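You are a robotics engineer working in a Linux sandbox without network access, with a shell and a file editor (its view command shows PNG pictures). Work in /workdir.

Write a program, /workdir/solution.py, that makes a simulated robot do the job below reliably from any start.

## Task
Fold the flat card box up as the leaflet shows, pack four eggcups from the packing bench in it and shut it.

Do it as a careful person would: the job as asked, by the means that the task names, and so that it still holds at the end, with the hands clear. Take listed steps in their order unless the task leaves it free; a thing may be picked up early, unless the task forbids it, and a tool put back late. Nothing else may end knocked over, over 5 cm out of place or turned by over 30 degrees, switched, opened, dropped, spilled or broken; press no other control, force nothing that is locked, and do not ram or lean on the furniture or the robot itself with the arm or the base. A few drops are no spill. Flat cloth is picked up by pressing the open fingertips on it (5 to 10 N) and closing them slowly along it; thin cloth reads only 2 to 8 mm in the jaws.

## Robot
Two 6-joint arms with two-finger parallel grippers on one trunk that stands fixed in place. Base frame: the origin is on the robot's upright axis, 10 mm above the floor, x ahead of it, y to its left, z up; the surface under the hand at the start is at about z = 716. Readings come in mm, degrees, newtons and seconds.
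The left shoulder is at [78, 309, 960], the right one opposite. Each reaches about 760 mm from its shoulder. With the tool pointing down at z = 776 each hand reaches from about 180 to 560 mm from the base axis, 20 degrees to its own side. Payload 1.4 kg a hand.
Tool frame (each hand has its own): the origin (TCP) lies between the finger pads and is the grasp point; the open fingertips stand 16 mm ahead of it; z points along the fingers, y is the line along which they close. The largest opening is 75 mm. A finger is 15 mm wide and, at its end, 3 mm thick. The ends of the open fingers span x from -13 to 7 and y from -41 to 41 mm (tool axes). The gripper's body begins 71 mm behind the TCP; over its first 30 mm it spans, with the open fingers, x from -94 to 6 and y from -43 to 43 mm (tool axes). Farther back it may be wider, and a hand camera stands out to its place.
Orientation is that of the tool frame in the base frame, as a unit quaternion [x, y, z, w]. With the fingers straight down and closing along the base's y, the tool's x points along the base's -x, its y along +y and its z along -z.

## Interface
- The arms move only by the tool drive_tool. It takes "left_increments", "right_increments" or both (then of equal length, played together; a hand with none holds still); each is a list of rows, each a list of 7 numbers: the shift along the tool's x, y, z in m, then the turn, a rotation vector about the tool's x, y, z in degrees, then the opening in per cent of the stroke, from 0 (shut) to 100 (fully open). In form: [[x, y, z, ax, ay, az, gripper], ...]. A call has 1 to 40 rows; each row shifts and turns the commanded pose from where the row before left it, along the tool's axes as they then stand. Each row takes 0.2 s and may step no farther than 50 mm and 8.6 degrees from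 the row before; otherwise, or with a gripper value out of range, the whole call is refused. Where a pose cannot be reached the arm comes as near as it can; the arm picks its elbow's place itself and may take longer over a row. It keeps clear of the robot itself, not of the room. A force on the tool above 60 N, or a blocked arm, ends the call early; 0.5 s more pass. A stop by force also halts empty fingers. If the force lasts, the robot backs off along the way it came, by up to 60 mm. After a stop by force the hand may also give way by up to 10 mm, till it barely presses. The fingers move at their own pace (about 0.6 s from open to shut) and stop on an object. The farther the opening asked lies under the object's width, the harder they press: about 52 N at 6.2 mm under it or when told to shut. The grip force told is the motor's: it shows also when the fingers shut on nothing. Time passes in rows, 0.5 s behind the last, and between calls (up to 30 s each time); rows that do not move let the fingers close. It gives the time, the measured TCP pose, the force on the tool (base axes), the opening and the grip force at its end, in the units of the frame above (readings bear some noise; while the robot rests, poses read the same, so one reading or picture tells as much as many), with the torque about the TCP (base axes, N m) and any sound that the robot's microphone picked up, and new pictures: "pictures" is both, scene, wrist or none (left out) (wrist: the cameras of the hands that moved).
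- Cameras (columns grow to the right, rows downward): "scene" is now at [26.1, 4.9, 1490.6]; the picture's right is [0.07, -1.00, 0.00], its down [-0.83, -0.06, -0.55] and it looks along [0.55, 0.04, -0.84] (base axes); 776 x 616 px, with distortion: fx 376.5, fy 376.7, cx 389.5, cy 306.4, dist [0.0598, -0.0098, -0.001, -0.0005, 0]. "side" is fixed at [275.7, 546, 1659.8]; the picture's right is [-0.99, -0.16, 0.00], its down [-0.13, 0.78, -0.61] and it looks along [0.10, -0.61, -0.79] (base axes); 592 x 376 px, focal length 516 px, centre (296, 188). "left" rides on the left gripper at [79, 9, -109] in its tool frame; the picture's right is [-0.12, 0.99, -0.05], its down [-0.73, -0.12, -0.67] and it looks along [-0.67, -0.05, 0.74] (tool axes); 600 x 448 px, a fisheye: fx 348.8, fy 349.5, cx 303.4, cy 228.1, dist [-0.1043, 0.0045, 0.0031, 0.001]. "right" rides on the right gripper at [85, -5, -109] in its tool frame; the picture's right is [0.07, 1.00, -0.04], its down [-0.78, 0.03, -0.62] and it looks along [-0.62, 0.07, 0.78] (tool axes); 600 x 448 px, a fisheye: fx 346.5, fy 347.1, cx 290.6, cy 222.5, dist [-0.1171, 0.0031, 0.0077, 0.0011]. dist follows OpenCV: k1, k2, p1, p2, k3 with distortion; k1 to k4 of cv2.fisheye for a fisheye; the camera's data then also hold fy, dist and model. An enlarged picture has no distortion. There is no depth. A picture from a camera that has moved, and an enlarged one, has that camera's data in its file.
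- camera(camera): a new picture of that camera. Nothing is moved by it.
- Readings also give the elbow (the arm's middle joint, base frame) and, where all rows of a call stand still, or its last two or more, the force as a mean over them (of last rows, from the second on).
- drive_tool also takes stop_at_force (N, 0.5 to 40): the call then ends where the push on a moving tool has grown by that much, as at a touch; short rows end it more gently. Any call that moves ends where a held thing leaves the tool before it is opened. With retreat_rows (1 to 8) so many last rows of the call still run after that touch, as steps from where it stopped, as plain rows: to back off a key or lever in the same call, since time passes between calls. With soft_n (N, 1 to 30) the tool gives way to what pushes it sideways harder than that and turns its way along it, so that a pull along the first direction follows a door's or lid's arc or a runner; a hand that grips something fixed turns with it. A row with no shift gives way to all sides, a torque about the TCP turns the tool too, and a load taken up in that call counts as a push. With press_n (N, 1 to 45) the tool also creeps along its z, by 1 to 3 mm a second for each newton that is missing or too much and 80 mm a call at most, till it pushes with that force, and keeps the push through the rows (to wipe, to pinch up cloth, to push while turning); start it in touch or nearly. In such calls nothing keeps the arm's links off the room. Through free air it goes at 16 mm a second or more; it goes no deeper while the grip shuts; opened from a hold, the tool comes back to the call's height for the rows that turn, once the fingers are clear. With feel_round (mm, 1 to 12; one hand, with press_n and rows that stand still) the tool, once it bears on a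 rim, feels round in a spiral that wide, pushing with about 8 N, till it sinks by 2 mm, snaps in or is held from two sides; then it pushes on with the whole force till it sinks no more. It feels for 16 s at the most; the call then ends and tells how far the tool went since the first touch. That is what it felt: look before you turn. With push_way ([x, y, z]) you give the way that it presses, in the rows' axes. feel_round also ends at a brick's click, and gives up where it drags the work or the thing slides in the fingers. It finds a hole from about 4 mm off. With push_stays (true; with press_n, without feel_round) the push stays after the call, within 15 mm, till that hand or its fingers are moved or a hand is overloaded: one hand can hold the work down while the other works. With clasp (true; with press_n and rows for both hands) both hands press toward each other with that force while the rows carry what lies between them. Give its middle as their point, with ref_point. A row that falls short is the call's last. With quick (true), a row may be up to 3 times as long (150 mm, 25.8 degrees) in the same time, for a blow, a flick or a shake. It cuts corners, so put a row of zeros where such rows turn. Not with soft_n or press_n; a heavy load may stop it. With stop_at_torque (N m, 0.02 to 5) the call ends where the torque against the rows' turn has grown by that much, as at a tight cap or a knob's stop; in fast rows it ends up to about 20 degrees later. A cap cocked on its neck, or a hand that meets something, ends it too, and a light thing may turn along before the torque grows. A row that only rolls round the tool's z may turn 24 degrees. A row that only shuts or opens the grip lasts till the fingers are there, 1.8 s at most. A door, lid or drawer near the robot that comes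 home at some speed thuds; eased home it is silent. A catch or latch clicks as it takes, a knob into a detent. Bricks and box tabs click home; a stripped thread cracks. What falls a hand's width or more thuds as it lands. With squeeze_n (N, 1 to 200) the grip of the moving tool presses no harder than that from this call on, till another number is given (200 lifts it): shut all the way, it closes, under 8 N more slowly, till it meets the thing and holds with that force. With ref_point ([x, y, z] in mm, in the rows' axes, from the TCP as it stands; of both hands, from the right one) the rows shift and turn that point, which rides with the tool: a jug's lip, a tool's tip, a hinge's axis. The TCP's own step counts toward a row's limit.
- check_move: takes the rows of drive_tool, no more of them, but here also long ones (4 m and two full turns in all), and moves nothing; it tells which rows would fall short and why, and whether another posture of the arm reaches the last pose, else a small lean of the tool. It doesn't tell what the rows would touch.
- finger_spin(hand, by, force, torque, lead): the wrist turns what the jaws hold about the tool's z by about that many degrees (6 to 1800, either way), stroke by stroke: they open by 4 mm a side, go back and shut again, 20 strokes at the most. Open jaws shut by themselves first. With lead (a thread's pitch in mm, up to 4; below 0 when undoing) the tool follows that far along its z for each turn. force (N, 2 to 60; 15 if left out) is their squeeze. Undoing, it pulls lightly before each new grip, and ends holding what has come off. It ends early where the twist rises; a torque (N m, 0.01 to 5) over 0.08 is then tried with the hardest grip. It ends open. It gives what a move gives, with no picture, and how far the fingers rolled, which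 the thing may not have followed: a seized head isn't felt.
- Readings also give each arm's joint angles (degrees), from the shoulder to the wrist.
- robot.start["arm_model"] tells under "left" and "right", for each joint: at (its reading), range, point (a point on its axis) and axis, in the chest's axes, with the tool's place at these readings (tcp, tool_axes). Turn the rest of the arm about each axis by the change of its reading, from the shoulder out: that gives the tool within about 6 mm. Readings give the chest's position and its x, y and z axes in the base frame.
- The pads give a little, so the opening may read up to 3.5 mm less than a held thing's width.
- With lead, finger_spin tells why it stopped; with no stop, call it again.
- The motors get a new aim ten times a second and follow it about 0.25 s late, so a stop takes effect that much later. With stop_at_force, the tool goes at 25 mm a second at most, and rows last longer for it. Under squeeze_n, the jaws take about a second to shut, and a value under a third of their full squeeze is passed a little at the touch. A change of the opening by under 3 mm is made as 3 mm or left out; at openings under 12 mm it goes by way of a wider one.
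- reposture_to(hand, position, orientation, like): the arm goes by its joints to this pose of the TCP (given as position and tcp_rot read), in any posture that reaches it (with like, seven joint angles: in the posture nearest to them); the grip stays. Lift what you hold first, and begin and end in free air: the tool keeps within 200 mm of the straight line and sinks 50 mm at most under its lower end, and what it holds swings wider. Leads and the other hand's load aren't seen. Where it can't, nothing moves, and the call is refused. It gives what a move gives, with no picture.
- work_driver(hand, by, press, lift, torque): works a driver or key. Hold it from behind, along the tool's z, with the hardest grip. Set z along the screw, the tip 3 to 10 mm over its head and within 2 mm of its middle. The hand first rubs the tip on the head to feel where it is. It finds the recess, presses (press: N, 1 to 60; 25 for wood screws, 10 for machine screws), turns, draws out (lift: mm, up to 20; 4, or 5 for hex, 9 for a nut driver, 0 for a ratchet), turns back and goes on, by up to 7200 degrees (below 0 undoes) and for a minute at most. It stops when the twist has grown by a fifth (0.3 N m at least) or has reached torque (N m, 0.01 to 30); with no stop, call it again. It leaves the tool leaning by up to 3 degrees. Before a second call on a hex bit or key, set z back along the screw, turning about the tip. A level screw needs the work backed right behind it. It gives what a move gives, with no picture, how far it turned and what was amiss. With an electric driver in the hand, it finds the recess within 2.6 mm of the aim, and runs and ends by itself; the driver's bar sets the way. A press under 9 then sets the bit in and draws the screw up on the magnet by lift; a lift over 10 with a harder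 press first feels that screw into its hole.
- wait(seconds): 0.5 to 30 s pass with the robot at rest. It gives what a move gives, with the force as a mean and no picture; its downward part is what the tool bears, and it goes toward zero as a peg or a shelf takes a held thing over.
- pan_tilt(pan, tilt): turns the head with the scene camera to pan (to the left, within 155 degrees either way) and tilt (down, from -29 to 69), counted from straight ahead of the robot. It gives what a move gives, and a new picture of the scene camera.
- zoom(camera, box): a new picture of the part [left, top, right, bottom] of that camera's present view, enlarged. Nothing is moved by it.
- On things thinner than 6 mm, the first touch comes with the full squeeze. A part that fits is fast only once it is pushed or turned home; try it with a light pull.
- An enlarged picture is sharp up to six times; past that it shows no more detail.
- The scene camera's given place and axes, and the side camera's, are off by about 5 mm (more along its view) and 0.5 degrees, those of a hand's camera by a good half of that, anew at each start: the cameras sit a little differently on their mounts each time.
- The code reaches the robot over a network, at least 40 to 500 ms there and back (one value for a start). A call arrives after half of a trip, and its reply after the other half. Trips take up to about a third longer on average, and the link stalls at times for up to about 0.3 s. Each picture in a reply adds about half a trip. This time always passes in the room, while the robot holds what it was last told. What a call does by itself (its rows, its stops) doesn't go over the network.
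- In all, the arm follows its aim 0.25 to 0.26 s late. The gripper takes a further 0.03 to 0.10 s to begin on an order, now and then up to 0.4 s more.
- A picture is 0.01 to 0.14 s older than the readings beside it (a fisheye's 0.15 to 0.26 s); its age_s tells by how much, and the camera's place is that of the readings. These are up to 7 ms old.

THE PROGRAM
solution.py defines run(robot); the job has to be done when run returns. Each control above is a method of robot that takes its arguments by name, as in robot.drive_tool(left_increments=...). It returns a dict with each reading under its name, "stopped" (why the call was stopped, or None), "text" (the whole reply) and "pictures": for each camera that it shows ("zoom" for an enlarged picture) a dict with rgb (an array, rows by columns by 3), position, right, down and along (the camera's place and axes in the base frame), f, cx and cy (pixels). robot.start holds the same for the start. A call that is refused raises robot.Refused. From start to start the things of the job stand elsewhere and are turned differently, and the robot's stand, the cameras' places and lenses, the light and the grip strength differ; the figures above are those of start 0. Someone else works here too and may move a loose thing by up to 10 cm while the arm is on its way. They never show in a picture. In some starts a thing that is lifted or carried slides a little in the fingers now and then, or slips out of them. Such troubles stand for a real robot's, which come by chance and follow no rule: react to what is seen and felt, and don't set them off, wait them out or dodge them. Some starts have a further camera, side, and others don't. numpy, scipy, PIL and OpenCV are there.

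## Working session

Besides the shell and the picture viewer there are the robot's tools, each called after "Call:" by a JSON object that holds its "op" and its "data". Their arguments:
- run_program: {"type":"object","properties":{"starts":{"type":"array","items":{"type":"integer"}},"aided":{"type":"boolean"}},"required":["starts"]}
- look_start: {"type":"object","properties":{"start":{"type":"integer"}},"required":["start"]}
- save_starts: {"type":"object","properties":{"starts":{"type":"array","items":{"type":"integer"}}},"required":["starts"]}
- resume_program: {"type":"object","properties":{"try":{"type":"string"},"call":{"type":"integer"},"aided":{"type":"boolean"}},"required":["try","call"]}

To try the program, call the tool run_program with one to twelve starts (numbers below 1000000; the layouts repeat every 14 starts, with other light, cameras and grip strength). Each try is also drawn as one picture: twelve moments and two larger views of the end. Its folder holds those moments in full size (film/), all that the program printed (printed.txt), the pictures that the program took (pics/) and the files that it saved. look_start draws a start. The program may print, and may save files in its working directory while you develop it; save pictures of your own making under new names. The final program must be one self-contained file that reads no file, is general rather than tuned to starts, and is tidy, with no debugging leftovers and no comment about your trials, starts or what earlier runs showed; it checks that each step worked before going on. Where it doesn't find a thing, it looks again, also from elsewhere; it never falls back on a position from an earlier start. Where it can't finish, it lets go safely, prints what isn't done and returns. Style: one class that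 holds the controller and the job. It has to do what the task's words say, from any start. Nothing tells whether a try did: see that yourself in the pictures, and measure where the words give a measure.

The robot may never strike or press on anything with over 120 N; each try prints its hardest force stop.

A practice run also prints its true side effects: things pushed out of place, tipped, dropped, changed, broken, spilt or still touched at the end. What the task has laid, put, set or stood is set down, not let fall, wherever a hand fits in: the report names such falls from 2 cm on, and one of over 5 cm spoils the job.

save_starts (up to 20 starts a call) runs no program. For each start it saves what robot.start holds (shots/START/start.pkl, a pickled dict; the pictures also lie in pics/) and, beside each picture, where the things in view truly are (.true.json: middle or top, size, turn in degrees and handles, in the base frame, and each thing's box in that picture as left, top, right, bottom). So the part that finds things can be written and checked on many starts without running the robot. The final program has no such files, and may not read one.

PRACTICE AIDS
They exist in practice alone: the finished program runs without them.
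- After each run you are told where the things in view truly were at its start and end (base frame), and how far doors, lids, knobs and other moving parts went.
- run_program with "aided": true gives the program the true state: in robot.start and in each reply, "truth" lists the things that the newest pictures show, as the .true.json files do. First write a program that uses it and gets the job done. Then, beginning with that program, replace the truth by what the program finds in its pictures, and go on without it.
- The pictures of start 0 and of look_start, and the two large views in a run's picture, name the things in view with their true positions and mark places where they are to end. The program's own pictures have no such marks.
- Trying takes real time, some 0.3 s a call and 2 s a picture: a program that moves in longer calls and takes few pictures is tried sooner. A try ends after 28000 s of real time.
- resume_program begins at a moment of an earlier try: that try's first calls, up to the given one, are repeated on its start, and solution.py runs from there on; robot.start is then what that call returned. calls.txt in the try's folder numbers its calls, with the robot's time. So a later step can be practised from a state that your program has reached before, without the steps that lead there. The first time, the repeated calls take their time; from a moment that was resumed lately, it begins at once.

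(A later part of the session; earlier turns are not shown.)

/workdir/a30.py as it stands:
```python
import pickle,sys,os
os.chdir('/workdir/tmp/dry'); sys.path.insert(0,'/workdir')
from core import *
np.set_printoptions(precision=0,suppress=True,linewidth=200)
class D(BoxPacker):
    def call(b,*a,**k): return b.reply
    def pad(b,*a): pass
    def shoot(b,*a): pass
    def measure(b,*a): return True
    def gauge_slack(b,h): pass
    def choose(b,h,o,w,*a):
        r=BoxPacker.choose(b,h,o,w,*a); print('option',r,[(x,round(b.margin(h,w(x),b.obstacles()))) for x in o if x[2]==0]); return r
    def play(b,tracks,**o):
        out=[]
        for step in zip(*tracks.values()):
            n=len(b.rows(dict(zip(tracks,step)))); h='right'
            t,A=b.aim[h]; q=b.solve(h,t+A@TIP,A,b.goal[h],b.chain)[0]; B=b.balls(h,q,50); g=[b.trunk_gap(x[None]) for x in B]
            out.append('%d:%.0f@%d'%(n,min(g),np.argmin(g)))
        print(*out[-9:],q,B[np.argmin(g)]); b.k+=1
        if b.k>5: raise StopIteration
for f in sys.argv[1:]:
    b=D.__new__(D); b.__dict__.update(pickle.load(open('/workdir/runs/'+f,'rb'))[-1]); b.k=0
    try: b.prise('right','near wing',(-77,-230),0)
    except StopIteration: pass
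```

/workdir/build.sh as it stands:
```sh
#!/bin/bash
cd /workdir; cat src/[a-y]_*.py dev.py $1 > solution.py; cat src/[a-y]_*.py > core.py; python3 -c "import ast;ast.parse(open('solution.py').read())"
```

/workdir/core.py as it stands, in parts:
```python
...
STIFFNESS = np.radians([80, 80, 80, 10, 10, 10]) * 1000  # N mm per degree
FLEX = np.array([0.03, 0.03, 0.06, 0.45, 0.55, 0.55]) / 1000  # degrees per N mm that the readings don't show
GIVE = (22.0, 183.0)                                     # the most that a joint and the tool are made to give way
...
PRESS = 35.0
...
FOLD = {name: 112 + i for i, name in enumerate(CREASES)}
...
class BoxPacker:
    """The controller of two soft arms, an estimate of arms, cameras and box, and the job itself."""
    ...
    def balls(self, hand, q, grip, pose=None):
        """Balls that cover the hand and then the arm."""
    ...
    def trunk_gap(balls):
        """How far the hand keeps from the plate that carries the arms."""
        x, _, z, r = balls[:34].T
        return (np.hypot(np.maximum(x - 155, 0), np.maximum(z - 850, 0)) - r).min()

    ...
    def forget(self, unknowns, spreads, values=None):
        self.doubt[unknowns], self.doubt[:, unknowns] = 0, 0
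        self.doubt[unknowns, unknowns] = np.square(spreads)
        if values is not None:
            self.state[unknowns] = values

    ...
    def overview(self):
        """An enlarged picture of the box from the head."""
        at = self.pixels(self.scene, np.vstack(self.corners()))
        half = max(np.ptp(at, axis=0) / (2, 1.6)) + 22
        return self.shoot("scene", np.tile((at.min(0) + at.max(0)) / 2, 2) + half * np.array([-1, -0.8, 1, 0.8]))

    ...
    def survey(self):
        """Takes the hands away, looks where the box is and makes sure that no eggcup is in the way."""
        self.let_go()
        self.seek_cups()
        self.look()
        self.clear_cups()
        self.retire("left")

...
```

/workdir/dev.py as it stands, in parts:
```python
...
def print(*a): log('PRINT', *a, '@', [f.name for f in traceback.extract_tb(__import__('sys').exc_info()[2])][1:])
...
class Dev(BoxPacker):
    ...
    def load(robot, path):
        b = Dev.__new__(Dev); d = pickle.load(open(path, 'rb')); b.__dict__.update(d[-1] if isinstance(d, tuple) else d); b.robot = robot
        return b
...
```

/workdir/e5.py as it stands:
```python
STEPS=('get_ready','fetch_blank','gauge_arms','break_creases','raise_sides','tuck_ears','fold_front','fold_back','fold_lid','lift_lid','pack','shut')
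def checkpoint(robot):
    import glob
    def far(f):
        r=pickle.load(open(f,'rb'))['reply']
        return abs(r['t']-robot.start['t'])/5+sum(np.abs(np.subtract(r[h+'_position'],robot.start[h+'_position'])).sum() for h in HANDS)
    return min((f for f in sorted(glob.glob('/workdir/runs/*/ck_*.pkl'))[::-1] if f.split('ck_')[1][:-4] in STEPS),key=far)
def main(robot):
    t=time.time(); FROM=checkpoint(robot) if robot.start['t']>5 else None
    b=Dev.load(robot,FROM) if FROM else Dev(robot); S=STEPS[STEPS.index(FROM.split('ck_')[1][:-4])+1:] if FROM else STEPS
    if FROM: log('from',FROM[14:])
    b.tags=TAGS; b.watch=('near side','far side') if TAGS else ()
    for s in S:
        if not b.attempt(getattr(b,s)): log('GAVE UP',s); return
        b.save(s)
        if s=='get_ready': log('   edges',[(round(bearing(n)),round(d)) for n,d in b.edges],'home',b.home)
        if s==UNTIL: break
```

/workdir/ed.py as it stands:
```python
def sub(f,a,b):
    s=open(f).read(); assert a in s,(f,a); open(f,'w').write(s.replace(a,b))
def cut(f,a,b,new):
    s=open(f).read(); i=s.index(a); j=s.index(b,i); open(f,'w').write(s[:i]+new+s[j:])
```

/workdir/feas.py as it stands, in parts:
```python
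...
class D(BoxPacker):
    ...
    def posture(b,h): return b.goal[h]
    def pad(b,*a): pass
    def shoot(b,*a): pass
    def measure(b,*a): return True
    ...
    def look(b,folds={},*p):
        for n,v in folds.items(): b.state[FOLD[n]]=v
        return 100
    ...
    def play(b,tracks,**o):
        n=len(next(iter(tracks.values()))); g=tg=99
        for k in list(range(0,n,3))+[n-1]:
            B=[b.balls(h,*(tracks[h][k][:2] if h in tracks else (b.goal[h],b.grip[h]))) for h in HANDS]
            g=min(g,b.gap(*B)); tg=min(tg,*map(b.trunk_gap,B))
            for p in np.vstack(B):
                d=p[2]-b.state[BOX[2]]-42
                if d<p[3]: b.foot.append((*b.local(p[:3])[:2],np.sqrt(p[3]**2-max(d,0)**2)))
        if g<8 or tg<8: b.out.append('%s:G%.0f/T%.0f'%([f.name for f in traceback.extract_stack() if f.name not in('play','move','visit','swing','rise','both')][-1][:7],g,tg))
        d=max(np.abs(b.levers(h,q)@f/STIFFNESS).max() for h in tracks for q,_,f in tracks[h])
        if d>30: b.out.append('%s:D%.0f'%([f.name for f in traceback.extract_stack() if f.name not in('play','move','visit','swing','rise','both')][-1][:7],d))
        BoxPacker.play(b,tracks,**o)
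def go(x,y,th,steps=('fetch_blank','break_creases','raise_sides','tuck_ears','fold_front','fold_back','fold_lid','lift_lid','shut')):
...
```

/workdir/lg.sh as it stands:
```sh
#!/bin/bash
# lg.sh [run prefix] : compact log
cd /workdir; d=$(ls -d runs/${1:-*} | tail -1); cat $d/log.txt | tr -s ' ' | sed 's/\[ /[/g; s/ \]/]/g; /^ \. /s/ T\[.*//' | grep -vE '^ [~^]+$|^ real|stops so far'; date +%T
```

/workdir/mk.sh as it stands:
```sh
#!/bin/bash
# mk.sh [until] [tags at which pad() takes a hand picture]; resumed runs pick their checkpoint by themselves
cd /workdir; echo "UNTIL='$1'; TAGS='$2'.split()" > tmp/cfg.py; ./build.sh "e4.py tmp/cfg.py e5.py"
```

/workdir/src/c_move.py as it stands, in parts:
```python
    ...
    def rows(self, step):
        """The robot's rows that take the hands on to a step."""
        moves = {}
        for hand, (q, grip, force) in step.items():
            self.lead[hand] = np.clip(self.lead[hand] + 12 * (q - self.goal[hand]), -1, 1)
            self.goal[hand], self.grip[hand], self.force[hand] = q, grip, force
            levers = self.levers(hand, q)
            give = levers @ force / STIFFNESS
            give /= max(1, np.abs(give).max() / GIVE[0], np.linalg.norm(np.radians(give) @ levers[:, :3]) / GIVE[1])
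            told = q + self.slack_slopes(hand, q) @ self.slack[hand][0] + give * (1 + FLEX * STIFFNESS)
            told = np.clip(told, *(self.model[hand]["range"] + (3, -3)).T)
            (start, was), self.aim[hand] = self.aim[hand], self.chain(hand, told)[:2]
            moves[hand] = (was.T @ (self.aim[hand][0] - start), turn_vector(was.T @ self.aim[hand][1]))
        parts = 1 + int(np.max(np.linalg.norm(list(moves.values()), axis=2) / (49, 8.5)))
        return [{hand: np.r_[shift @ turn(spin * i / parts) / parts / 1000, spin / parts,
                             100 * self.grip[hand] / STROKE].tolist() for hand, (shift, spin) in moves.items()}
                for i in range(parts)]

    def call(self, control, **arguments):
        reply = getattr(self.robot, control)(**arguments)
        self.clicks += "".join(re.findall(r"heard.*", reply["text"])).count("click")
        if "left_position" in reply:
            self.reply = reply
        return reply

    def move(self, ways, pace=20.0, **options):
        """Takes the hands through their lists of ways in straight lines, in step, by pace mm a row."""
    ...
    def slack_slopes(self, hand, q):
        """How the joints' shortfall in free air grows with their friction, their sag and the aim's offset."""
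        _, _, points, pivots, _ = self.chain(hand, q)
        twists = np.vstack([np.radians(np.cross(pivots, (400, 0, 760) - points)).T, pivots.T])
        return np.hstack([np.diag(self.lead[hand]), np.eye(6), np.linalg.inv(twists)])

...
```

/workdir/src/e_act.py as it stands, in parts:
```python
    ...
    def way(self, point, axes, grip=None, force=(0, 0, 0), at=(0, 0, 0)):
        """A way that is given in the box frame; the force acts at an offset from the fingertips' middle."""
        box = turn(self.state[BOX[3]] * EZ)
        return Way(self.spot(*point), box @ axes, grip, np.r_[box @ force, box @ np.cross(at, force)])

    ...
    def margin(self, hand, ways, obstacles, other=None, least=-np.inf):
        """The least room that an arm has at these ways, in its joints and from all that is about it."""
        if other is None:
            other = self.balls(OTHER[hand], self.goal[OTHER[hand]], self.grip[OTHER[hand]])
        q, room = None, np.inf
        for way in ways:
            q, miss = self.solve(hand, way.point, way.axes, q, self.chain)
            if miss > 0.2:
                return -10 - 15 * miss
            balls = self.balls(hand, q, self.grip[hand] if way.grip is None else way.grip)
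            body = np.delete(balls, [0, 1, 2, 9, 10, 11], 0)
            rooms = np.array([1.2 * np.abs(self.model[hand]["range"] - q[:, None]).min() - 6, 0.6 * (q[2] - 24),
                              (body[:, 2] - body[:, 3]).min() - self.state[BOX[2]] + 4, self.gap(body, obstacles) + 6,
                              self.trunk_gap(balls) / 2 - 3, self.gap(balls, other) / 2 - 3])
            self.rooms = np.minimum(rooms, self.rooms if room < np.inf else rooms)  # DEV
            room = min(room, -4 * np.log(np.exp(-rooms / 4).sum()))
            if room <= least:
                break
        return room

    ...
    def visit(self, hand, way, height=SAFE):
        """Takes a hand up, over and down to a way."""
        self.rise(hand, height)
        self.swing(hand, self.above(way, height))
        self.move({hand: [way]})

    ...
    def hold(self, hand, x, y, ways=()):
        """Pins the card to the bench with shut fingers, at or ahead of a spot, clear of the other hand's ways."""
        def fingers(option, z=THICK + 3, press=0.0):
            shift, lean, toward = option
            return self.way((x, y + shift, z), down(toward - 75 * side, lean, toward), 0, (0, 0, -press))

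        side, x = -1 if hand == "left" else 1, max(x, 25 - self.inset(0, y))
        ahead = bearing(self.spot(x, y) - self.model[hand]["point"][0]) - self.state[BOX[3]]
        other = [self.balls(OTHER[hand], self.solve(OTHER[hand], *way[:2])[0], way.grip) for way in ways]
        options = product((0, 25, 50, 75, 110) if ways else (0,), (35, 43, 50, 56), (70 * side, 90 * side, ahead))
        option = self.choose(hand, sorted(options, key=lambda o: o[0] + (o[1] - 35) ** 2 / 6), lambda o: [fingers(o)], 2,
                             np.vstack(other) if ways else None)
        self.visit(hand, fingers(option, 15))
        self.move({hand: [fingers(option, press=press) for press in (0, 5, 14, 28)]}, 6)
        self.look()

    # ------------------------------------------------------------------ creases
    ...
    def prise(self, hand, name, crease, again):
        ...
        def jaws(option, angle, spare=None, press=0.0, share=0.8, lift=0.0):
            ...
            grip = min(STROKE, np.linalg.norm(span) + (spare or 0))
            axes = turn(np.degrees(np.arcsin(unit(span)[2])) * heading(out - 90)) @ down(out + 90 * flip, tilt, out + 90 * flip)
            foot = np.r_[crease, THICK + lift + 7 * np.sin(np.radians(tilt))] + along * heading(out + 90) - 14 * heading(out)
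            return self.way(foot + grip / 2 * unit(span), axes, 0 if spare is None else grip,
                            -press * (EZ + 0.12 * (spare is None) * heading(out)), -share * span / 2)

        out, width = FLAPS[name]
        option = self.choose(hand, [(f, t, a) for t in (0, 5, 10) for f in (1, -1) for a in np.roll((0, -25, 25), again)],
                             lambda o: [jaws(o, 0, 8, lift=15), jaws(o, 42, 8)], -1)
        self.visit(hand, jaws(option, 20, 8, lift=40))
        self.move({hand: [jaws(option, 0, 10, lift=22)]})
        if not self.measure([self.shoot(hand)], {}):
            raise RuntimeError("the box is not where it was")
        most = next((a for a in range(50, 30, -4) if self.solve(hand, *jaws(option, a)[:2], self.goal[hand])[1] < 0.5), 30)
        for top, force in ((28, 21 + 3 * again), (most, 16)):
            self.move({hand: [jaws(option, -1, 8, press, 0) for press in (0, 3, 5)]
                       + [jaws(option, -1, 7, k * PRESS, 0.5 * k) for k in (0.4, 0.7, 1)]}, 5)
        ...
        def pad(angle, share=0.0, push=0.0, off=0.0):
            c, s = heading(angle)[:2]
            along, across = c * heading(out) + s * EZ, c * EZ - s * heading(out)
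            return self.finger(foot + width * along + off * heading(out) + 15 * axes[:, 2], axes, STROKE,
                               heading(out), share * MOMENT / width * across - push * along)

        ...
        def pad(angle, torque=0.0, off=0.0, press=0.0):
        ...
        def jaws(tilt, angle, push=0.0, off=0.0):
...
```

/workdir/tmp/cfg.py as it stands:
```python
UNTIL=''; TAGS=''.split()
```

```bash
cd /workdir && sed -i 's/r=BoxPacker.choose(b,h,o,w,\*a); print/r=BoxPacker.choose(b,h,o,w,float(os.environ.get("A",-1))); print/; s/print(\*out\[-9:\],q,B\[np.argmin(g)\]); b.k+=1/b.k+=1; b.k>3 and print(*out[-5:],q,B[np.argmin(g)])/; s/b.k>5/b.k>6/' a30.py; A=30 ./py a30.py 067_start5/m505.pkl; for d in 4 7 10 13; do n=$(grep -B6 -m1 'LOOK.*NW=' runs/067_start$d/log.txt | grep -m1 -o '^[0-9]* LOOK r' | cut -d' ' -f1); echo $d $n; ./py a30.py 067_start$d/m$n.pkl; done; sed -n '/def tool_balls/,/def balls/p' src/b_kin.py
```

```text
option (-1, 0, np.int64(-25)) [((1, 0, np.int64(0)), 9), ((-1, 0, np.int64(0)), 21), ((1, 5, np.int64(0)), 4), ((-1, 5, np.int64(0)), 20), ((1, 10, np.int64(0)), -1), ((-1, 10, np.int64(0)), 19)]
1:56@6 1:55@6 1:51@6 1:42@6 1:31@6 [ 33.  34. 142.  10.  80. -55.] [ 202. -195.  762.   16.]
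1:62@48 1:62@48 1:62@48 1:62@48 [ 32.  34. 140.   5.  83. -57.] [  77. -289.  960.   48.]
1:62@48 1:62@48 1:62@48 1:62@48 1:62@48 [ 25.  45. 117.  21.  78. -69.] [  78. -292.  960.   48.]
1:60@6 1:62@48 1:62@48 1:62@48 1:62@48 [ 30.  30. 132.  26.  83. -57.] [  77. -290.  960.   48.]
4 342
option (1, 0, np.int64(0)) [((1, 0, np.int64(0)), 22), ((-1, 0, np.int64(0)), 23), ((1, 5, np.int64(0)), 19), ((-1, 5, np.int64(0)), 25), ((1, 10, np.int64(0)), 14), ((-1, 10, np.int64(0)), 27)]
1:62@48 1:62@48 1:62@48 [  4.  17. 147.  13.  89.  90.] [  80. -298.  960.   48.]
1:62@48 1:62@48 1:60@15 1:41@15 1:19@15 [  4.  30. 151.  12.  99.  89.] [ 190. -273.  770.   16.]
2:58@15 1:58@15 1:58@15 1:58@15 [  4.  29. 148.   6. 100.  90.] [ 229. -271.  764.   16.]
1:62@48 1:62@48 1:62@48 1:62@48 1:62@48 [  3.  42. 122.  22.  98.  93.] [  80. -299.  960.   48.]
7 243
option (1, 0, np.int64(0)) [((1, 0, np.int64(0)), 19), ((-1, 0, np.int64(0)), 22), ((1, 5, np.int64(0)), 14), ((-1, 5, np.int64(0)), 24), ((1, 10, np.int64(0)), 9), ((-1, 10, np.int64(0)), 26)]
1:62@48 1:62@48 1:62@48 [  4.  14. 144.  18.  90.  92.] [  80. -299.  960.   48.]
1:62@48 1:62@48 1:62@48 1:46@15 1:23@13 [  4.  26. 150.  18. 100.  91.] [ 191. -274.  762.   13.]
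2:60@15 1:60@15 1:60@15 1:60@15 [  4.  26. 147.  12. 100.  92.] [ 231. -271.  778.   16.]
1:62@48 1:62@48 1:62@48 1:62@48 1:62@48 [  2.  40. 121.  26.  97.  94.] [  80. -299.  960.   48.]
10 311
option (1, 0, np.int64(0)) [((1, 0, np.int64(0)), 14), ((-1, 0, np.int64(0)), 22), ((1, 5, np.int64(0)), 10), ((-1, 5, np.int64(0)), 24), ((1, 10, np.int64(0)), 5), ((-1, 10, np.int64(0)), 26)]
1:62@48 1:62@48 1:62@48 [  6.  15. 144.  17.  91. 102.] [  80. -298.  960.   48.]
1:62@48 1:62@48 1:62@48 1:42@17 1:19@17 [  6.  28. 150.  18. 100. 101.] [ 190. -332.  795.   16.]
2:53@17 1:53@17 1:53@17 1:53@17 [  5.  28. 147.  12. 100. 102.] [ 224. -331.  788.   16.]
1:62@48 1:62@48 1:62@48 1:62@48 1:62@48 [  4.  42. 120.  26.  98. 103.] [  80. -299.  960.   48.]
13
    def tool_balls(grip):
        """Balls (x, y, z, radius) that cover a hand in its tool frame: 24 for the gripper, then camera and wrist."""
        finger = [(0, 1, 10, 6), (-3, 2, -2, 8), (-3, 5, -18, 10), (-22, 5, -18, 10), (-6, 10, -36, 13),
                  (-34, 8, -36, 13), (-8, 12, -58, 16), (-44, 12, -58, 16), (-80, 12, -60, 16)]
        return np.array([(x, s * (y + grip / 2), z, r) for s in (1, -1) for x, y, z, r in finger]
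                        + [(x, y, -82, 24) for x in (-10, -44, -78) for y in (-27, 27)]
                        + [(87, 0, -120, 24), (50, 0, -122, 12), (25, 0, -122, 12), (0, 0, -122, 12),
                           (-44, 0, -110, 34), (-44, 0, -145, 34), (-44, 0, -178, 34)], float)

    def hang(self, axes):
        """How far the lowest part of a hand with these axes hangs below the middle of its fingertips."""
        balls = self.tool_balls(STROKE)
        return (balls[:, 3] - (balls[:, :3] - TIP) @ axes[2]).max()

    def balls(self, hand, q, grip, pose=None):Traceback (most recent call last):
  File "/workdir/a30.py", line 22, in <module>
    b=D.__new__(D); b.__dict__.update(pickle.load(open('/workdir/runs/'+f,'rb'))[-1]); b.k=0
                                                  ~~~~^^^^^^^^^^^^^^^^^^^^^^^^^
FileNotFoundError: [Errno 2] No such file or directory: '/workdir/runs/067_start13/m.pkl'
```

```bash
cd /workdir && cat > tmp/ed1.py <<'EOF'
from ed import *
f='src/c_move.py'
cut(f,'            levers = self.levers(hand, q)\n','            told = np.clip','''            told = q + self.slack_slopes(hand, q) @ self.slack[hand][0] + self.give(hand, q, force)
''')
sub(f,'    def call(self','''    def give(self, hand, q, force):
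        """How far the joints' aims must lie beyond them for the hand to exert a force."""
        levers = self.levers(hand, q)
        give = levers @ force / STIFFNESS
        give /= max(1, np.abs(give).max() / GIVE[0], np.linalg.norm(np.radians(give) @ levers[:, :3]) / GIVE[1])
        return give * (1 + FLEX * STIFFNESS)

    def call(self''')
f='src/e_act.py'
sub(f,'''            body = np.delete(balls''','''            aimed = self.trunk_gap(self.balls(hand, q + self.give(hand, q, way.force), 50)) if way.force[2] < -20 else 99
            body = np.delete(balls''')
sub(f,'self.trunk_gap(balls) / 2 - 3, self.gap','min(self.trunk_gap(balls), aimed - 20) / 2 - 3, self.gap')
sub(f,'[jaws(o, 0, 8, lift=15), jaws','[jaws(o, 0, 8, PRESS, 0.5, 15), jaws')
sub(f,'''        self.visit(hand, fingers(option, 15))
        self.move({hand: [fingers(option, press=press) for press in (0, 5, 14, 28)]}, 6)
        self.look()
''','''        for again in range(2):
            self.visit(hand, fingers(option, 15))
            self.move({hand: [fingers(option, press=press) for press in (0, 5, 14, 28)]}, 6)
            if y < -100:
                self.forget([FOLD["back"], FOLD["lid"]], 2, 0)
            if self.measure([self.overview()], {}) or again:
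                return
            self.survey()
''')
sub('feas.py',"        BoxPacker.play(b,tracks,**o)","""        d=min(b.trunk_gap(b.balls(h,q+b.give(h,q,f),g)) for h in tracks for q,g,f in tracks[h])
        if d<28: b.out.append('%s:AIM%.0f'%([f.name for f in traceback.extract_stack() if f.name not in('play','move','visit','swing','rise','both')][-1][:7],d))
        BoxPacker.play(b,tracks,**o)""")
sub('feas.py',"    def pad(b,*a): pass","    def pad(b,*a): pass\n    def overview(b): pass")
EOF
./py tmp/ed1.py; ./mk.sh fold_front "up off broken s shut left stop 10 40"; sed -i "s/b.watch=('near side','far side') if TAGS/b.watch=('front','rim','inner') if TAGS/" e5.py;  ./mk.sh fold_front "up off broken s shut left 10 40"; ./py feas.py 398,-5,0 370,-5,0 362,10,-3; ./lg.sh 067_start10 | awk '/checkpoint tuck_ears/{f=1} f' | head -30 | cut -c1-200
```

```text
398.0 -5.0 0.0 prise:AIM27 prise:AIM27 prise:-1t prise:AIM16 prise:AIM16 hold:AIM9 view:AIM26 view:AIM25 hold:AIM14 hold:AIM14 retire:AIM25 hold:AIM14
370.0 -5.0 0.0 hold:AIM-16 retire:AIM19 prise:-4t prise:AIM5 prise:AIM5 prise:-4t prise:AIM9 prise:AIM9 hold:AIM-16 retire:AIM19 hold:AIM10 latch_h:AIM26 hold:AIM-12 retire:AIM23 hold:AIM5 retire:AIM24 hold:AIM25 hold:AIM-12 shut_li:AIM23
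362.0 10.0 -3.0 hold:AIM-13 retire:AIM19 prise:-6t prise:AIM0 prise:AIM0 prise:-10t prise:AIM-1 prise:AIM-1 hold:AIM-13 retire:AIM19 tuck:AIM28 tuck:AIM17 tuck:AIM24 hold:AIM-5 latch_h:AIM17 hold:AIM-22 retire:AIM16 hold:AIM16 hold:AIM-8 retire:AIM13 hold:AIM16 hold:AIM15 retire:AIM28 hold:AIM16 hold:AIM10 retire:AIM27 hold:AIM-22 shut_li:AIM16
== checkpoint tuck_ears call 468 t 1151.0 T[404 -2 729 -2 t0] inner=20.8 flap=32.4? FS=88.0 FFE=86.3 FBE=82.1 FW=20.6? NS=84.8 NFE=87.8 NBE=84.1 NW=25.0?
 . 472 up u -13.7 v -0 z 87.7 Fu -2.5 Fv 0.0 Fz -2.9 g 0.0 39
 . 473 off u 73.5 v 2 z 55.8 Fu -0.6 Fv 0.1 Fz -1.6 g 0.0 40
475 LOOK s52/66 l72/156 [398.4 6. -2.7] err [-5.8 8.4 -0.2] front=47(46) inner=27(22) 
 . 481 pinch u 48.4 v 8 z 58.7 Fu -1.4 Fv -1.3 Fz -2.1 g 2.1 48
 . 483 broken u 36.6 v 11 z 39.4 Fu 1.0 Fv -0.0 Fz 1.9 g 2.1 48
 . 484 up u 20.8 v 10 z 70.2 Fu -1.2 Fv 0.8 Fz 3.6 g 2.1 48
 . 485 off u -0.0 v 8 z 101.6 Fu 0.0 Fv 0.4 Fz 2.1 g 59.9 0
486 LOOK s101/141 l0/153 [398.7 5.3 -2.8] err [-5.3 7.7 -0.2] front=30(43) inner=52(50) 
 choose roll_hem left 30 room -5 box-5
 . 492 s 0 u 28.4 v -14 z 71.4 Fu 0.0 Fv 1.0 Fz -1.0 g 47.9 0
 . 493 s 4 u -22.7 v -11 z 45.5 Fu -1.1 Fv -2.5 Fz -5.1 g 28.5 6
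 . 494 shut u -14.5 v -12 z 23.8 Fu 1.0 Fv 0.1 Fz -5.0 g 13.5 26
 !! gap 8 trunk 76
 !! gap 10 trunk 77
 . 497 stop u -5.8 v 42 z 5.7 Fu -0.2 Fv 0.1 Fz -7.0 g 0.0 39
 . 497 left u -5.9 v -9 z 22.1 Fu 0.7 Fv 0.7 Fz -3.9 g 8.4 30
 !! gap 7 trunk 77
 . 498 up u -14.1 v -7 z 64.3 Fu 0.5 Fv 0.6 Fz 2.0 g 26.4 0
 . 499 10 u -5.3 v -10 z 54.7 Fu 0.8 Fv 0.8 Fz -8.1 g 0.0 35
 . 500 20 u -9.1 v -8 z 50.5 Fu 1.3 Fv 1.0 Fz -18.2 g 0.0 36
 . 501 30 u -12.5 v -6 z 44.9 Fu 2.2 Fv 2.3 Fz -24.1 g 0.0 35
 . 502 40 u -12.4 v -6 z 44.9 Fu 2.2 Fv 2.4 Fz -24.1 g 0.0 36
 . 503 off u -1.5 v -7 z 71.1 Fu -0.3 Fv -0.4 Fz -0.1 g 0.0 36
 . 504 off u -1.6 v -7 z 71.1 Fu -0.3 Fv -0.4 Fz -0.2 g 0.0 36
PRINT While trying to raise the front wall and roll the inner wall into its slots: the tabs have not clicked into their slots @ ['fold_front']
508 LOOK s0/343 [398.7 5.3 -2.8] err [-5.3 -20.7 4.2] LOST
509 LOOK s0/343 [398.7 5.3 -2.8] err [-5.3 -20.7 4.2] LOST
512 LOOK s195/343 [395.9 34.2 -7.1] err [-8.1 8.2 -0.1] 
516 LOOK s108/233 [396.7 33.7 -7.4] err [-6.5 7.7 0.2] front=30(52) rim=2(36) inner=52(72) 
```

Call:
{"op": "resume_program", "data": {"try": "067_start10", "call": 468, "aided": true}}

```text
start 10: the program ran to its end; ended at 1161 s after 9 calls; force stops 0; side effects: cup box is still touched; picture: runs/068_start10/film.png
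truly, at the start (base frame, mm): flat card box middle [518.0, -193.0, 729.0], turned 147.0 degrees; eggcup middle [341.0, 7.0, 745.0], turned -51.0 degrees; flat card box inside top [517.0, -194.0, 730.0], turned 147.0 degrees; eggcup middle [386.0, 183.0, 745.0], turned 73.0 degrees; eggcup middle [398.0, 111.0, 745.0], turned -124.0 degrees; eggcup middle [501.0, 56.0, 745.0], turned 161.0 degrees; flat card box right back ear middle [368.0, -230.0, 729.0], turned to 0.0 degrees (shut 90.0, open 0.0); flat card box right side middle [428.0, -135.0, 729.0], turned to -0.0 degrees (shut 90.0, open 0.0); flat card box right lid wing middle [317.0, -329.0, 729.0], turned to 0.0 degrees (shut 90.0, open 0.0); flat card box back wall middle [458.0, -288.0, 729.0], turned to -0.0 degrees (shut 90.0, open 0.0); flat card box lid middle [400.0, -378.0, 729.0], turned to 0.0 degrees (shut 90.0, open 0.0); flat card box right front ear middle [488.0, -40.0, 729.0], turned to -0.0 degrees (shut 90.0, open 0.0); flat card box left back ear middle [548.0, -345.0, 729.0], turned to 0.0 degrees (shut 90.0, open 0.0); flat card box front wall middle [578.0, -98.0, 729.0], turned to -0.0 degrees (shut 90.0, open 0.0); flat card box lid flap middle [345.0, -464.0, 729.0], turned to 0.0 degrees (shut 90.0, open 0.0); flat card box left side middle [609.0, -250.0, 729.0], turned to -0.0 degrees (shut 90.0, open 0.0)
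truly, at the end (base frame, mm): flat card box middle [404.0, -2.0, 729.0], turned 178.0 degrees; eggcup middle [431.0, 349.0, 745.0], turned -154.0 degrees; flat card box inside top [404.0, -4.0, 730.0], turned 178.0 degrees; eggcup middle [506.0, 346.0, 745.0], turned -81.0 degrees; eggcup middle [572.0, 351.0, 745.0], turned 88.0 degrees; eggcup middle [603.0, 277.0, 745.0], turned -6.0 degrees; flat card box right back ear middle [345.0, -86.0, 757.0], turned to 84.1 degrees (shut 90.0, open 0.0); flat card box right side middle [320.0, 1.0, 754.0], turned to 84.8 degrees (shut 90.0, open 0.0); flat card box back wall middle [399.0, -114.0, 729.0], turned to 0.0 degrees (shut 90.0, open 0.0); flat card box left back ear middle [455.0, -91.0, 755.0], turned to 82.1 degrees (shut 90.0, open 0.0); flat card box left side middle [486.0, -6.0, 754.0], turned to 88.0 degrees (shut 90.0, open 0.0); flat card box right front ear middle [353.0, 85.0, 757.0], turned to 87.8 degrees (shut 90.0, open 0.0); flat card box left front ear middle [461.0, 81.0, 755.0], turned to 86.3 degrees (shut 90.0, open 0.0); flat card box front wall middle [409.0, 110.0, 729.0], turned to 0.1 degrees (shut 90.0, open 0.0); flat card box wall top middle [410.0, 139.0, 729.0], turned to 0.8 degrees (shut 90.0, open 0.0); flat card box lid middle [395.0, -221.0, 729.0], turned to -0.0 degrees (shut 90.0, open 0.0)
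truly, parts that move: flat card box right back ear turns from 90 (shut) to 0 (open) degrees: 0 at the start, -29.1 to 145.1 on the way, 84.1 at the end; flat card box right side turns from 90 (shut) to 0 (open) degrees: -0 at the start, -0 to 147.1 on the way, 84.8 at the end; flat card box right lid wing turns from 90 (shut) to 0 (open) degrees: 0 at the start, 0 to 53.5 on the way, 25 at the end; flat card box back wall turns from 90 (shut) to 0 (open) degrees: -0 at the start, -0.5 to 0.3 on the way, 0 at the end; flat card box lid turns from 90 (shut) to 0 (open) degrees: 0 at the start, -0.3 to 0.1 on the way, -0 at the end; flat card box right front ear turns from 90 (shut) to 0 (open) degrees: -0 at the start, -29.2 to 147.8 on the way, 87.8 at the end; flat card box left back ear turns from 90 (shut) to 0 (open) degrees: 0 at the start, -48.3 to 141.9 on the way, 82.1 at the end; flat card box front wall turns from 90 (shut) to 0 (open) degrees: -0 at the start, -0.1 to 0.2 on the way, 0.1 at the end
```

```bash
cd /workdir && ./lg.sh 068 | cut -c1-200
```

```text
01:16:13ls: cannot access 'runs/068': No such file or directory
cat: /log.txt: No such file or directory
```

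```bash
cd /workdir && sed -i 's/runs\/${1:-\*}/runs\/${1}*/' lg.sh; ./lg.sh 068 | cut -c1-200
```

```text
from 065_start4/ck_fold_front.pkl
 >> 518 left hand out of reach, approached as far as the arm can: row 5 (row 5: the arm would meet the other arm; short by 23.0 mm and 2.0 degrees)
PRINT While folding the back: a move was cut short: left hand out of reach, approached as far as the arm can @ ['pin', 'survey', 'let_go', 'retire', 'swing', 'play', 'play']
 !! gap -24 trunk 51
 >> 519 left hand out of reach, approached as far as the arm can: row 1 (row 1: the arm would meet the other arm; short by 25.0 mm and 6.0 degrees)
PRINT While trying to fold the back wall: a move was cut short: left hand out of reach, approached as far as the arm can @ ['fold_back', 'lift_lid', 'fold', 'let_go', 'retire', 'swing', 'play', 'play'
 !! gap -24 trunk 51
 >> 520 left hand out of reach, approached as far as the arm can: row 1 (row 1: the arm would meet the other arm; short by 24.0 mm and 6.0 degrees)
 !! gap -24 trunk 51
 >> 521 left hand out of reach, approached as far as the arm can: row 1 (row 1: the arm would meet the other arm; short by 25.0 mm and 6.0 degrees)
PRINT While folding the back: a move was cut short: left hand out of reach, approached as far as the arm can @ ['pin', 'survey', 'let_go', 'retire', 'swing', 'play', 'play']
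 !! gap -24 trunk 51
 >> 522 left hand out of reach, approached as far as the arm can: row 1 (row 1: the arm would meet the other arm; short by 24.0 mm and 6.0 degrees)
PRINT While trying to fold the back wall: a move was cut short: left hand out of reach, approached as far as the arm can @ ['fold_back', 'lift_lid', 'fold', 'let_go', 'retire', 'swing', 'play', 'play'
 !! gap -24 trunk 51
 >> 523 left hand out of reach, approached as far as the arm can: row 1 (row 1: the arm would meet the other arm; short by 24.0 mm and 6.0 degrees)
 !! gap -24 trunk 51
 >> 524 left hand out of reach, approached as far as the arm can: row 1 (row 1: the arm would meet the other arm; short by 25.0 mm and 6.0 degrees)
PRINT While folding the back: a move was cut short: left hand out of reach, approached as far as the arm can @ ['pin', 'survey', 'let_go', 'retire', 'swing', 'play', 'play']
 !! gap -24 trunk 51
 >> 525 left hand out of reach, approached as far as the arm can: row 1 (row 1: the arm would meet the other arm; short by 25.0 mm and 6.0 degrees)
PRINT While trying to fold the back wall: a move was cut short: left hand out of reach, approached as far as the arm can @ ['fold_back', 'lift_lid', 'fold', 'let_go', 'retire', 'swing', 'play', 'play'
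 !! gap -24 trunk 51
 >> 526 left hand out of reach, approached as far as the arm can: row 1 (row 1: the arm would meet the other arm; short by 24.0 mm and 6.0 degrees)
GAVE UP fold_back
01:16:18
```

```bash
cd /workdir && sed -n '466,470p' runs/067_start10/calls.txt | cut -c1-150; head -3 runs/068_start10/calls.txt | cut -c1-150; ls runs/067_start10/ck_*; ./py - <<'EOF'
import pickle
for f in ('067_start10/ck_tuck_ears','065_start4/ck_fold_front'):
    r=pickle.load(open(f'/workdir/runs/{f}.pkl','rb'))['reply']; print(r['t'],r['left_position'],r['right_position'])
EOF
```

```text
466 1151.0 s drive_tool
467 1151.1 s zoom
468 1151.3 s camera
469 1157.2 s drive_tool
470 1158.8 s drive_tool
1 5.1 s drive_tool
2 9.9 s drive_tool
3 11.1 s pan_tilt
runs/067_start10/ck_break_creases.pkl
runs/067_start10/ck_fetch_blank.pkl
runs/067_start10/ck_gauge_arms.pkl
runs/067_start10/ck_get_ready.pkl
runs/067_start10/ck_raise_sides.pkl
runs/067_start10/ck_tuck_ears.pkl
1151.0 [261.4, 85.3, 856.4] [379.4, -33.0, 735.4]
1262.3 [394.1, 82.8, 808.1] [337.4, 35.8, 737.8]
```

```bash
cd /workdir && du -sh runs . 2>/dev/null; du -sh runs/06[4-8]* | tr '\n' ' '; ls -la runs/067_start10/ck_tuck_ears.pkl runs/065_start4/ck_fold_front.pkl; ls -ld runs/067_start10 runs/065_start4; find runs -type f | wc -l; df -h . | tail -1
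```

```text
2.6G	runs
116M	.
105M	runs/064_start1 63M	runs/064_start13 129M	runs/064_start4 108M	runs/064_start5 54M	runs/064_start6 64M	runs/065_start1 95M	runs/065_start10 80M	runs/065_start13 174M	runs/065_start4 73M	runs/065_start5 54M	runs/066_start13 87M	runs/067_start1 110M	runs/067_start10 121M	runs/067_start13 126M	runs/067_start4 103M	runs/067_start5 177M	runs/067_start7 4.6M	runs/068_start10 -rw-r--r-- 1 agent agent 183516 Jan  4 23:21 runs/065_start4/ck_fold_front.pkl
-rw-r--r-- 1 agent agent 180829 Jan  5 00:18 runs/067_start10/ck_tuck_ears.pkl
drwxr-xr-x 4 agent agent 20480 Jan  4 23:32 runs/065_start4
drwxr-xr-x 4 agent agent 12288 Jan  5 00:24 runs/067_start10
13884
/dev/vda        252G  4.1G   78G   6% /
```

```bash
cd /workdir && cat > tmp/ed1.py <<'EOF'
from ed import *
sub('e5.py',"    return min((f for f in sorted(glob.glob('/workdir/runs/*/ck_*.pkl'))[::-1] if f.split('ck_')[1][:-4] in STEPS),key=far)",
"""    F=[f for f in sorted(glob.glob('/workdir/runs/*/ck_*.pkl'))[::-1] if f.split('ck_')[1][:-4] in STEPS]; f=min(F,key=far)
    assert far(f)<40,(f,far(f),F[:3],len(F),{k:v for k,v in robot.start.items() if k=='t' or 'position' in k})
    return f""")
EOF
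./py tmp/ed1.py; rm -rf runs/064* runs/066* runs/065_start{1,5,10,13}; ./mk.sh fold_front "up off broken s shut left 10 40"
```

```text
(no output)
```

Call:
{"op": "resume_program", "data": {"try": "067_start10", "call": 468, "aided": true}}

```text
start 10: the program ran to its end; ended at 1151 s after 0 calls; force stops 0; side effects: cup box is still touched; picture: runs/069_start10/film.png
truly, at the start (base frame, mm): flat card box middle [518.0, -193.0, 729.0], turned 147.0 degrees; eggcup middle [341.0, 7.0, 745.0], turned -51.0 degrees; flat card box inside top [517.0, -194.0, 730.0], turned 147.0 degrees; eggcup middle [386.0, 183.0, 745.0], turned 73.0 degrees; eggcup middle [398.0, 111.0, 745.0], turned -124.0 degrees; eggcup middle [501.0, 56.0, 745.0], turned 161.0 degrees; flat card box right back ear middle [368.0, -230.0, 729.0], turned to 0.0 degrees (shut 90.0, open 0.0); flat card box right side middle [428.0, -135.0, 729.0], turned to -0.0 degrees (shut 90.0, open 0.0); flat card box right lid wing middle [317.0, -329.0, 729.0], turned to 0.0 degrees (shut 90.0, open 0.0); flat card box back wall middle [458.0, -288.0, 729.0], turned to -0.0 degrees (shut 90.0, open 0.0); flat card box lid middle [400.0, -378.0, 729.0], turned to 0.0 degrees (shut 90.0, open 0.0); flat card box right front ear middle [488.0, -40.0, 729.0], turned to -0.0 degrees (shut 90.0, open 0.0); flat card box left back ear middle [548.0, -345.0, 729.0], turned to 0.0 degrees (shut 90.0, open 0.0); flat card box front wall middle [578.0, -98.0, 729.0], turned to -0.0 degrees (shut 90.0, open 0.0); flat card box lid flap middle [345.0, -464.0, 729.0], turned to 0.0 degrees (shut 90.0, open 0.0); flat card box left side middle [609.0, -250.0, 729.0], turned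 to -0.0 degrees (shut 90.0, open 0.0)
truly, at the end (base frame, mm): flat card box middle [404.0, -2.0, 729.0], turned 178.0 degrees; eggcup middle [431.0, 349.0, 745.0], turned -154.0 degrees; flat card box inside top [404.0, -4.0, 730.0], turned 178.0 degrees; eggcup middle [506.0, 346.0, 745.0], turned -81.0 degrees; eggcup middle [572.0, 351.0, 745.0], turned 88.0 degrees; eggcup middle [603.0, 277.0, 745.0], turned -6.0 degrees; flat card box right back ear middle [345.0, -86.0, 757.0], turned to 84.1 degrees (shut 90.0, open 0.0); flat card box right side middle [320.0, 1.0, 754.0], turned to 84.8 degrees (shut 90.0, open 0.0); flat card box back wall middle [399.0, -114.0, 729.0], turned to 0.0 degrees (shut 90.0, open 0.0); flat card box left back ear middle [455.0, -91.0, 755.0], turned to 82.1 degrees (shut 90.0, open 0.0); flat card box left side middle [486.0, -6.0, 754.0], turned to 88.0 degrees (shut 90.0, open 0.0); flat card box right front ear middle [353.0, 85.0, 757.0], turned to 87.8 degrees (shut 90.0, open 0.0); flat card box left front ear middle [461.0, 81.0, 755.0], turned to 86.3 degrees (shut 90.0, open 0.0); flat card box front wall middle [409.0, 110.0, 729.0], turned to 0.1 degrees (shut 90.0, open 0.0); flat card box wall top middle [410.0, 139.0, 729.0], turned to 0.8 degrees (shut 90.0, open 0.0); flat card box inner wall middle [411.0, 166.0, 738.0], turned to 20.8 degrees (shut 90.0, open 0.0)
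truly, parts that move: flat card box right back ear turns from 90 (shut) to 0 (open) degrees: 0 at the start, 0 to 84.1 on the way, 84.1 at the end; flat card box right side turns from 90 (shut) to 0 (open) degrees: -0 at the start, -0 to 84.8 on the way, 84.8 at the end; flat card box right lid wing turns from 90 (shut) to 0 (open) degrees: 0 at the start, 0 to 0 on the way, 0 at the end; flat card box back wall turns from 90 (shut) to 0 (open) degrees: -0 at the start, -0 to -0 on the way, 0 at the end; flat card box lid turns from 90 (shut) to 0 (open) degrees: 0 at the start, 0 to 0 on the way, 0 at the end; flat card box right front ear turns from 90 (shut) to 0 (open) degrees: -0 at the start, -0 to 87.8 on the way, 87.8 at the end; flat card box left back ear turns from 90 (shut) to 0 (open) degrees: 0 at the start, 0 to 82.1 on the way, 82.1 at the end; flat card box front wall turns from 90 (shut) to 0 (open) degrees: -0 at the start, -0 to 0.1 on the way, 0.1 at the end
```

```bash
cd /workdir && cat runs/069*/log.txt | tr -s ' ' | head -40 | cut -c1-420
```

```text
Traceback (most recent call last):
 File "solution.py", line 1597, in run
 try: main(robot)
 ~~~~^^^^^^^
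 File "solution.py", line 1636, in main
 t=time.time(); FROM=checkpoint(robot) if robot.start['t']>5 else None
 ~~~~~~~~~~^^^^^^^
 File "solution.py", line 1633, in checkpoint
 assert far(f)<40,(f,far(f),F[:3],len(F),{k:v for k,v in robot.start.items() if k=='t' or 'position' in k})
 ^^^^^^^^^
AssertionError: ('/workdir/runs/065_start4/ck_fold_front.pkl', np.float64(319.00000000000006), ['/workdir/runs/067_start7/ck_raise_sides.pkl', '/workdir/runs/067_start7/ck_get_ready.pkl', '/workdir/runs/067_start7/ck_gauge_arms.pkl'], 45, {'t': 1151.3, 'left_position': [261.4, 85.3, 856.5], 'right_position': [379.3, -33.0, 735.3], 'chest position': [-0.4, -0.0, 959.9]})
```

```bash
cd /workdir && sed -i "s/split('ck_')/split('\/ck_')/g" e5.py && ./mk.sh fold_front "up off broken s shut left 10 40"
```

```text
(no output)
```

Call:
{"op": "resume_program", "data": {"try": "067_start10", "call": 468, "aided": true}}

```text
start 10: the program ran to its end; ended at 1395 s after 119 calls; force stops 0; side effects: none; picture: runs/070_start10/film.png
truly, at the start (base frame, mm): flat card box middle [518.0, -193.0, 729.0], turned 147.0 degrees; eggcup middle [341.0, 7.0, 745.0], turned -51.0 degrees; flat card box inside top [517.0, -194.0, 730.0], turned 147.0 degrees; eggcup middle [386.0, 183.0, 745.0], turned 73.0 degrees; eggcup middle [398.0, 111.0, 745.0], turned -124.0 degrees; eggcup middle [501.0, 56.0, 745.0], turned 161.0 degrees; flat card box right back ear middle [368.0, -230.0, 729.0], turned to 0.0 degrees (shut 90.0, open 0.0); flat card box right side middle [428.0, -135.0, 729.0], turned to -0.0 degrees (shut 90.0, open 0.0); flat card box right lid wing middle [317.0, -329.0, 729.0], turned to 0.0 degrees (shut 90.0, open 0.0); flat card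 box back wall middle [458.0, -288.0, 729.0], turned to -0.0 degrees (shut 90.0, open 0.0); flat card box lid middle [400.0, -378.0, 729.0], turned to 0.0 degrees (shut 90.0, open 0.0); flat card box right front ear middle [488.0, -40.0, 729.0], turned to -0.0 degrees (shut 90.0, open 0.0); flat card box left back ear middle [548.0, -345.0, 729.0], turned to 0.0 degrees (shut 90.0, open 0.0); flat card box front wall middle [578.0, -98.0, 729.0], turned to -0.0 degrees (shut 90.0, open 0.0); flat card box lid flap middle [345.0, -464.0, 729.0], turned to 0.0 degrees (shut 90.0, open 0.0); flat card box left side middle [609.0, -250.0, 729.0], turned to -0.0 degrees (shut 90.0, open 0.0)
truly, at the end (base frame, mm): flat card box middle [406.0, 48.0, 729.0], turned 171.0 degrees; eggcup middle [431.0, 349.0, 745.0], turned -154.0 degrees; flat card box inside top [406.0, 47.0, 730.0], turned 171.0 degrees; eggcup middle [506.0, 346.0, 745.0], turned -81.0 degrees; eggcup middle [572.0, 351.0, 745.0], turned 88.0 degrees; eggcup middle [603.0, 277.0, 745.0], turned -6.0 degrees; folded green t-shirt middle [274.0, 749.0, 757.0]; paperweight middle [323.0, 753.0, 774.0], turned 21.0 degrees; folded green t-shirt middle [282.0, 746.0, 737.0]; flat card box lid flap middle [355.0, -266.0, 740.0], turned to 32.3 degrees (shut 90.0, open 0.0)
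truly, parts that move: flat card box right back ear turns from 90 (shut) to 0 (open) degrees: 0 at the start, 0 to 84.1 on the way, 83.6 at the end; flat card box right side turns from 90 (shut) to 0 (open) degrees: -0 at the start, -0 to 91.4 on the way, 87.9 at the end; flat card box right lid wing turns from 90 (shut) to 0 (open) degrees: 0 at the start, 0 to 25 on the way, 25 at the end; flat card box back wall turns from 90 (shut) to 0 (open) degrees: -0 at the start, -0.5 to -0 on the way, -0 at the end; flat card box lid turns from 90 (shut) to 0 (open) degrees: 0 at the start, 0 to 0 on the way, 0 at the end; flat card box right front ear turns from 90 (shut) to 0 (open) degrees: -0 at the start, -0 to 93 on the way, 87.8 at the end; flat card box left back ear turns from 90 (shut) to 0 (open) degrees: 0 at the start, 0 to 82.1 on the way, 81.7 at the end; flat card box front wall turns from 90 (shut) to 0 (open) degrees: -0 at the start, -0 to 90.6 on the way, 52.2 at the end
```

```bash
cd /workdir && cat runs/070*/log.txt | tr -s ' ' | grep -v '!!' | head -24 | cut -c1-200; ls runs/070*/p*.jpg | head -24 | xargs -n1 basename | tr '\n' ' '
```

```text
from 067_start10/ck_tuck_ears.pkl
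 . 473 up u -13.2 v -1 z 87.9 Fu -2.4 Fv 0.2 Fz -2.7 g 0.0 37 T[404 -2 729 -2 t0] front=82.9 rim=7.8 inner=34.8
 . 475 off u 73.0 v 1 z 55.3 Fu -0.4 Fv -0.0 Fz -1.4 g 0.0 37 T[404 -2 729 -2 t0] front=46.1 rim=1.4 inner=22.3
480 LOOK s156/203 l63/154 [396.6 6. -2.2] err [-7.4 8.4 0.4] front=47(46) inner=20(22) 
 . 483 pinch u 47.9 v 6 z 59.0 Fu -0.1 Fv 0.5 Fz 0.6 g 2.3 48 T[404 -2 729 -2 t0] front=46.7 rim=-0.1 inner=19.8
 . 486 broken u 36.2 v 9 z 42.2 Fu 1.4 Fv -0.8 Fz -0.6 g 2.1 48 T[404 -2 729 -2 t0] front=24.5 rim=10.0 inner=85.4
 . 488 up u 18.6 v 9 z 71.4 Fu -0.9 Fv 0.1 Fz 1.5 g 2.1 48 T[404 -2 729 -2 t0] front=60.0 rim=1.5 inner=45.6
 . 490 off u -0.4 v 7 z 103.4 Fu 0.0 Fv 0.4 Fz 1.9 g 59.9 0 T[404 -2 729 -3 t0] front=45.9 rim=1.5 inner=48.4
494 LOOK s155/204 l100/165 [396.4 5.9 -2.2] err [-7.6 8.3 0.4] front=47(46) inner=46(48) 
 . 498 s 0 u 28.0 v -13 z 72.8 Fu -0.4 Fv 0.0 Fz -0.3 g 47.9 0 T[404 -2 729 -3 t0] front=57.6 rim=1.5 inner=48.7
 . 500 s 4 u -23.7 v -9 z 48.2 Fu -0.8 Fv -1.5 Fz -5.1 g 28.1 1 T[404 -2 729 -3 t0] front=84.8 rim=9.7 inner=106.0
 . 502 shut u -14.2 v -11 z 32.0 Fu 0.0 Fv -1.3 Fz -9.4 g 14.1 27 T[404 -2 729 -3 t0] front=90.5 rim=34.5 inner=126.6
 . 505 stop u -8.5 v 42 z 5.4 Fu -0.2 Fv 0.2 Fz -7.4 g 0.0 39 T[403 -1 729 -3 t0] front=90.6 rim=54.4 inner=122.8
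 . 506 left u -7.2 v -11 z 31.3 Fu -0.2 Fv -0.8 Fz -8.4 g 8.6 29 T[403 -1 729 -3 t0] front=90.6 rim=54.5 inner=122.7
 . 508 up u -16.8 v -8 z 68.1 Fu 0.1 Fv -0.7 Fz -1.1 g 25.6 0 T[403 0 729 -3 t0] front=90.4 rim=53.4 inner=121.1
 . 510 10 u -5.4 v -9 z 55.4 Fu 0.2 Fv -0.4 Fz -10.9 g 0.0 40 T[403 0 729 -3 t0] front=90.4 rim=54.6 inner=120.0
 . 511 20 u -7.2 v -8 z 53.0 Fu 0.4 Fv -0.2 Fz -20.5 g 0.0 39 T[403 0 729 -3 t0] front=89.8 rim=63.8 inner=111.5
 . 512 30 u -8.4 v -6 z 48.2 Fu 1.1 Fv 0.7 Fz -28.6 g 0.0 40 T[403 0 729 -3 t0] front=89.6 rim=69.9 inner=105.7
 . 514 40 u -9.5 v -6 z 43.4 Fu 1.9 Fv 1.9 Fz -36.3 g 0.0 40 T[403 0 729 -3 t0] front=89.6 rim=70.0 inner=105.5
 . 516 off u -4.3 v -8 z 72.9 Fu -0.1 Fv -0.7 Fz -1.1 g 0.0 39 T[403 0 729 -3 t0] front=89.8 rim=64.4 inner=110.9
 . 518 off u -4.4 v -8 z 72.7 Fu -0.1 Fv -0.6 Fz -0.9 g 0.0 40 T[404 12 729 -5 t0] front=52.1 rim=36.1 inner=72.3
PRINT While trying to raise the front wall and roll the inner wall into its slots: the tabs have not clicked into their slots @ ['fold_front']
523 LOOK s206/307 [396.4 20.3 -4.5] err [-7.6 8.3 0.5] 
527 LOOK s119/213 [396.2 20.1 -4.6] err [-7.2 8.1 0.4] rim=2(36) inner=46(72) 
p473_left.jpg p475_left.jpg p478_left.jpg p480_scene.jpg p486_left.jpg p488_left.jpg p490_left.jpg p492_left.jpg p494_scene.jpg p498_left.jpg p500_left.jpg p502_left.jpg p506_left.jpg p508_left.jpg p510_left.jpg p514_left.jpg p516_left.jpg p518_left.jpg p522_scene.jpg p523_scene.jpg p527_scene.jpg p531_left.jpg p533_left.jpg p535_left.jpg 
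```

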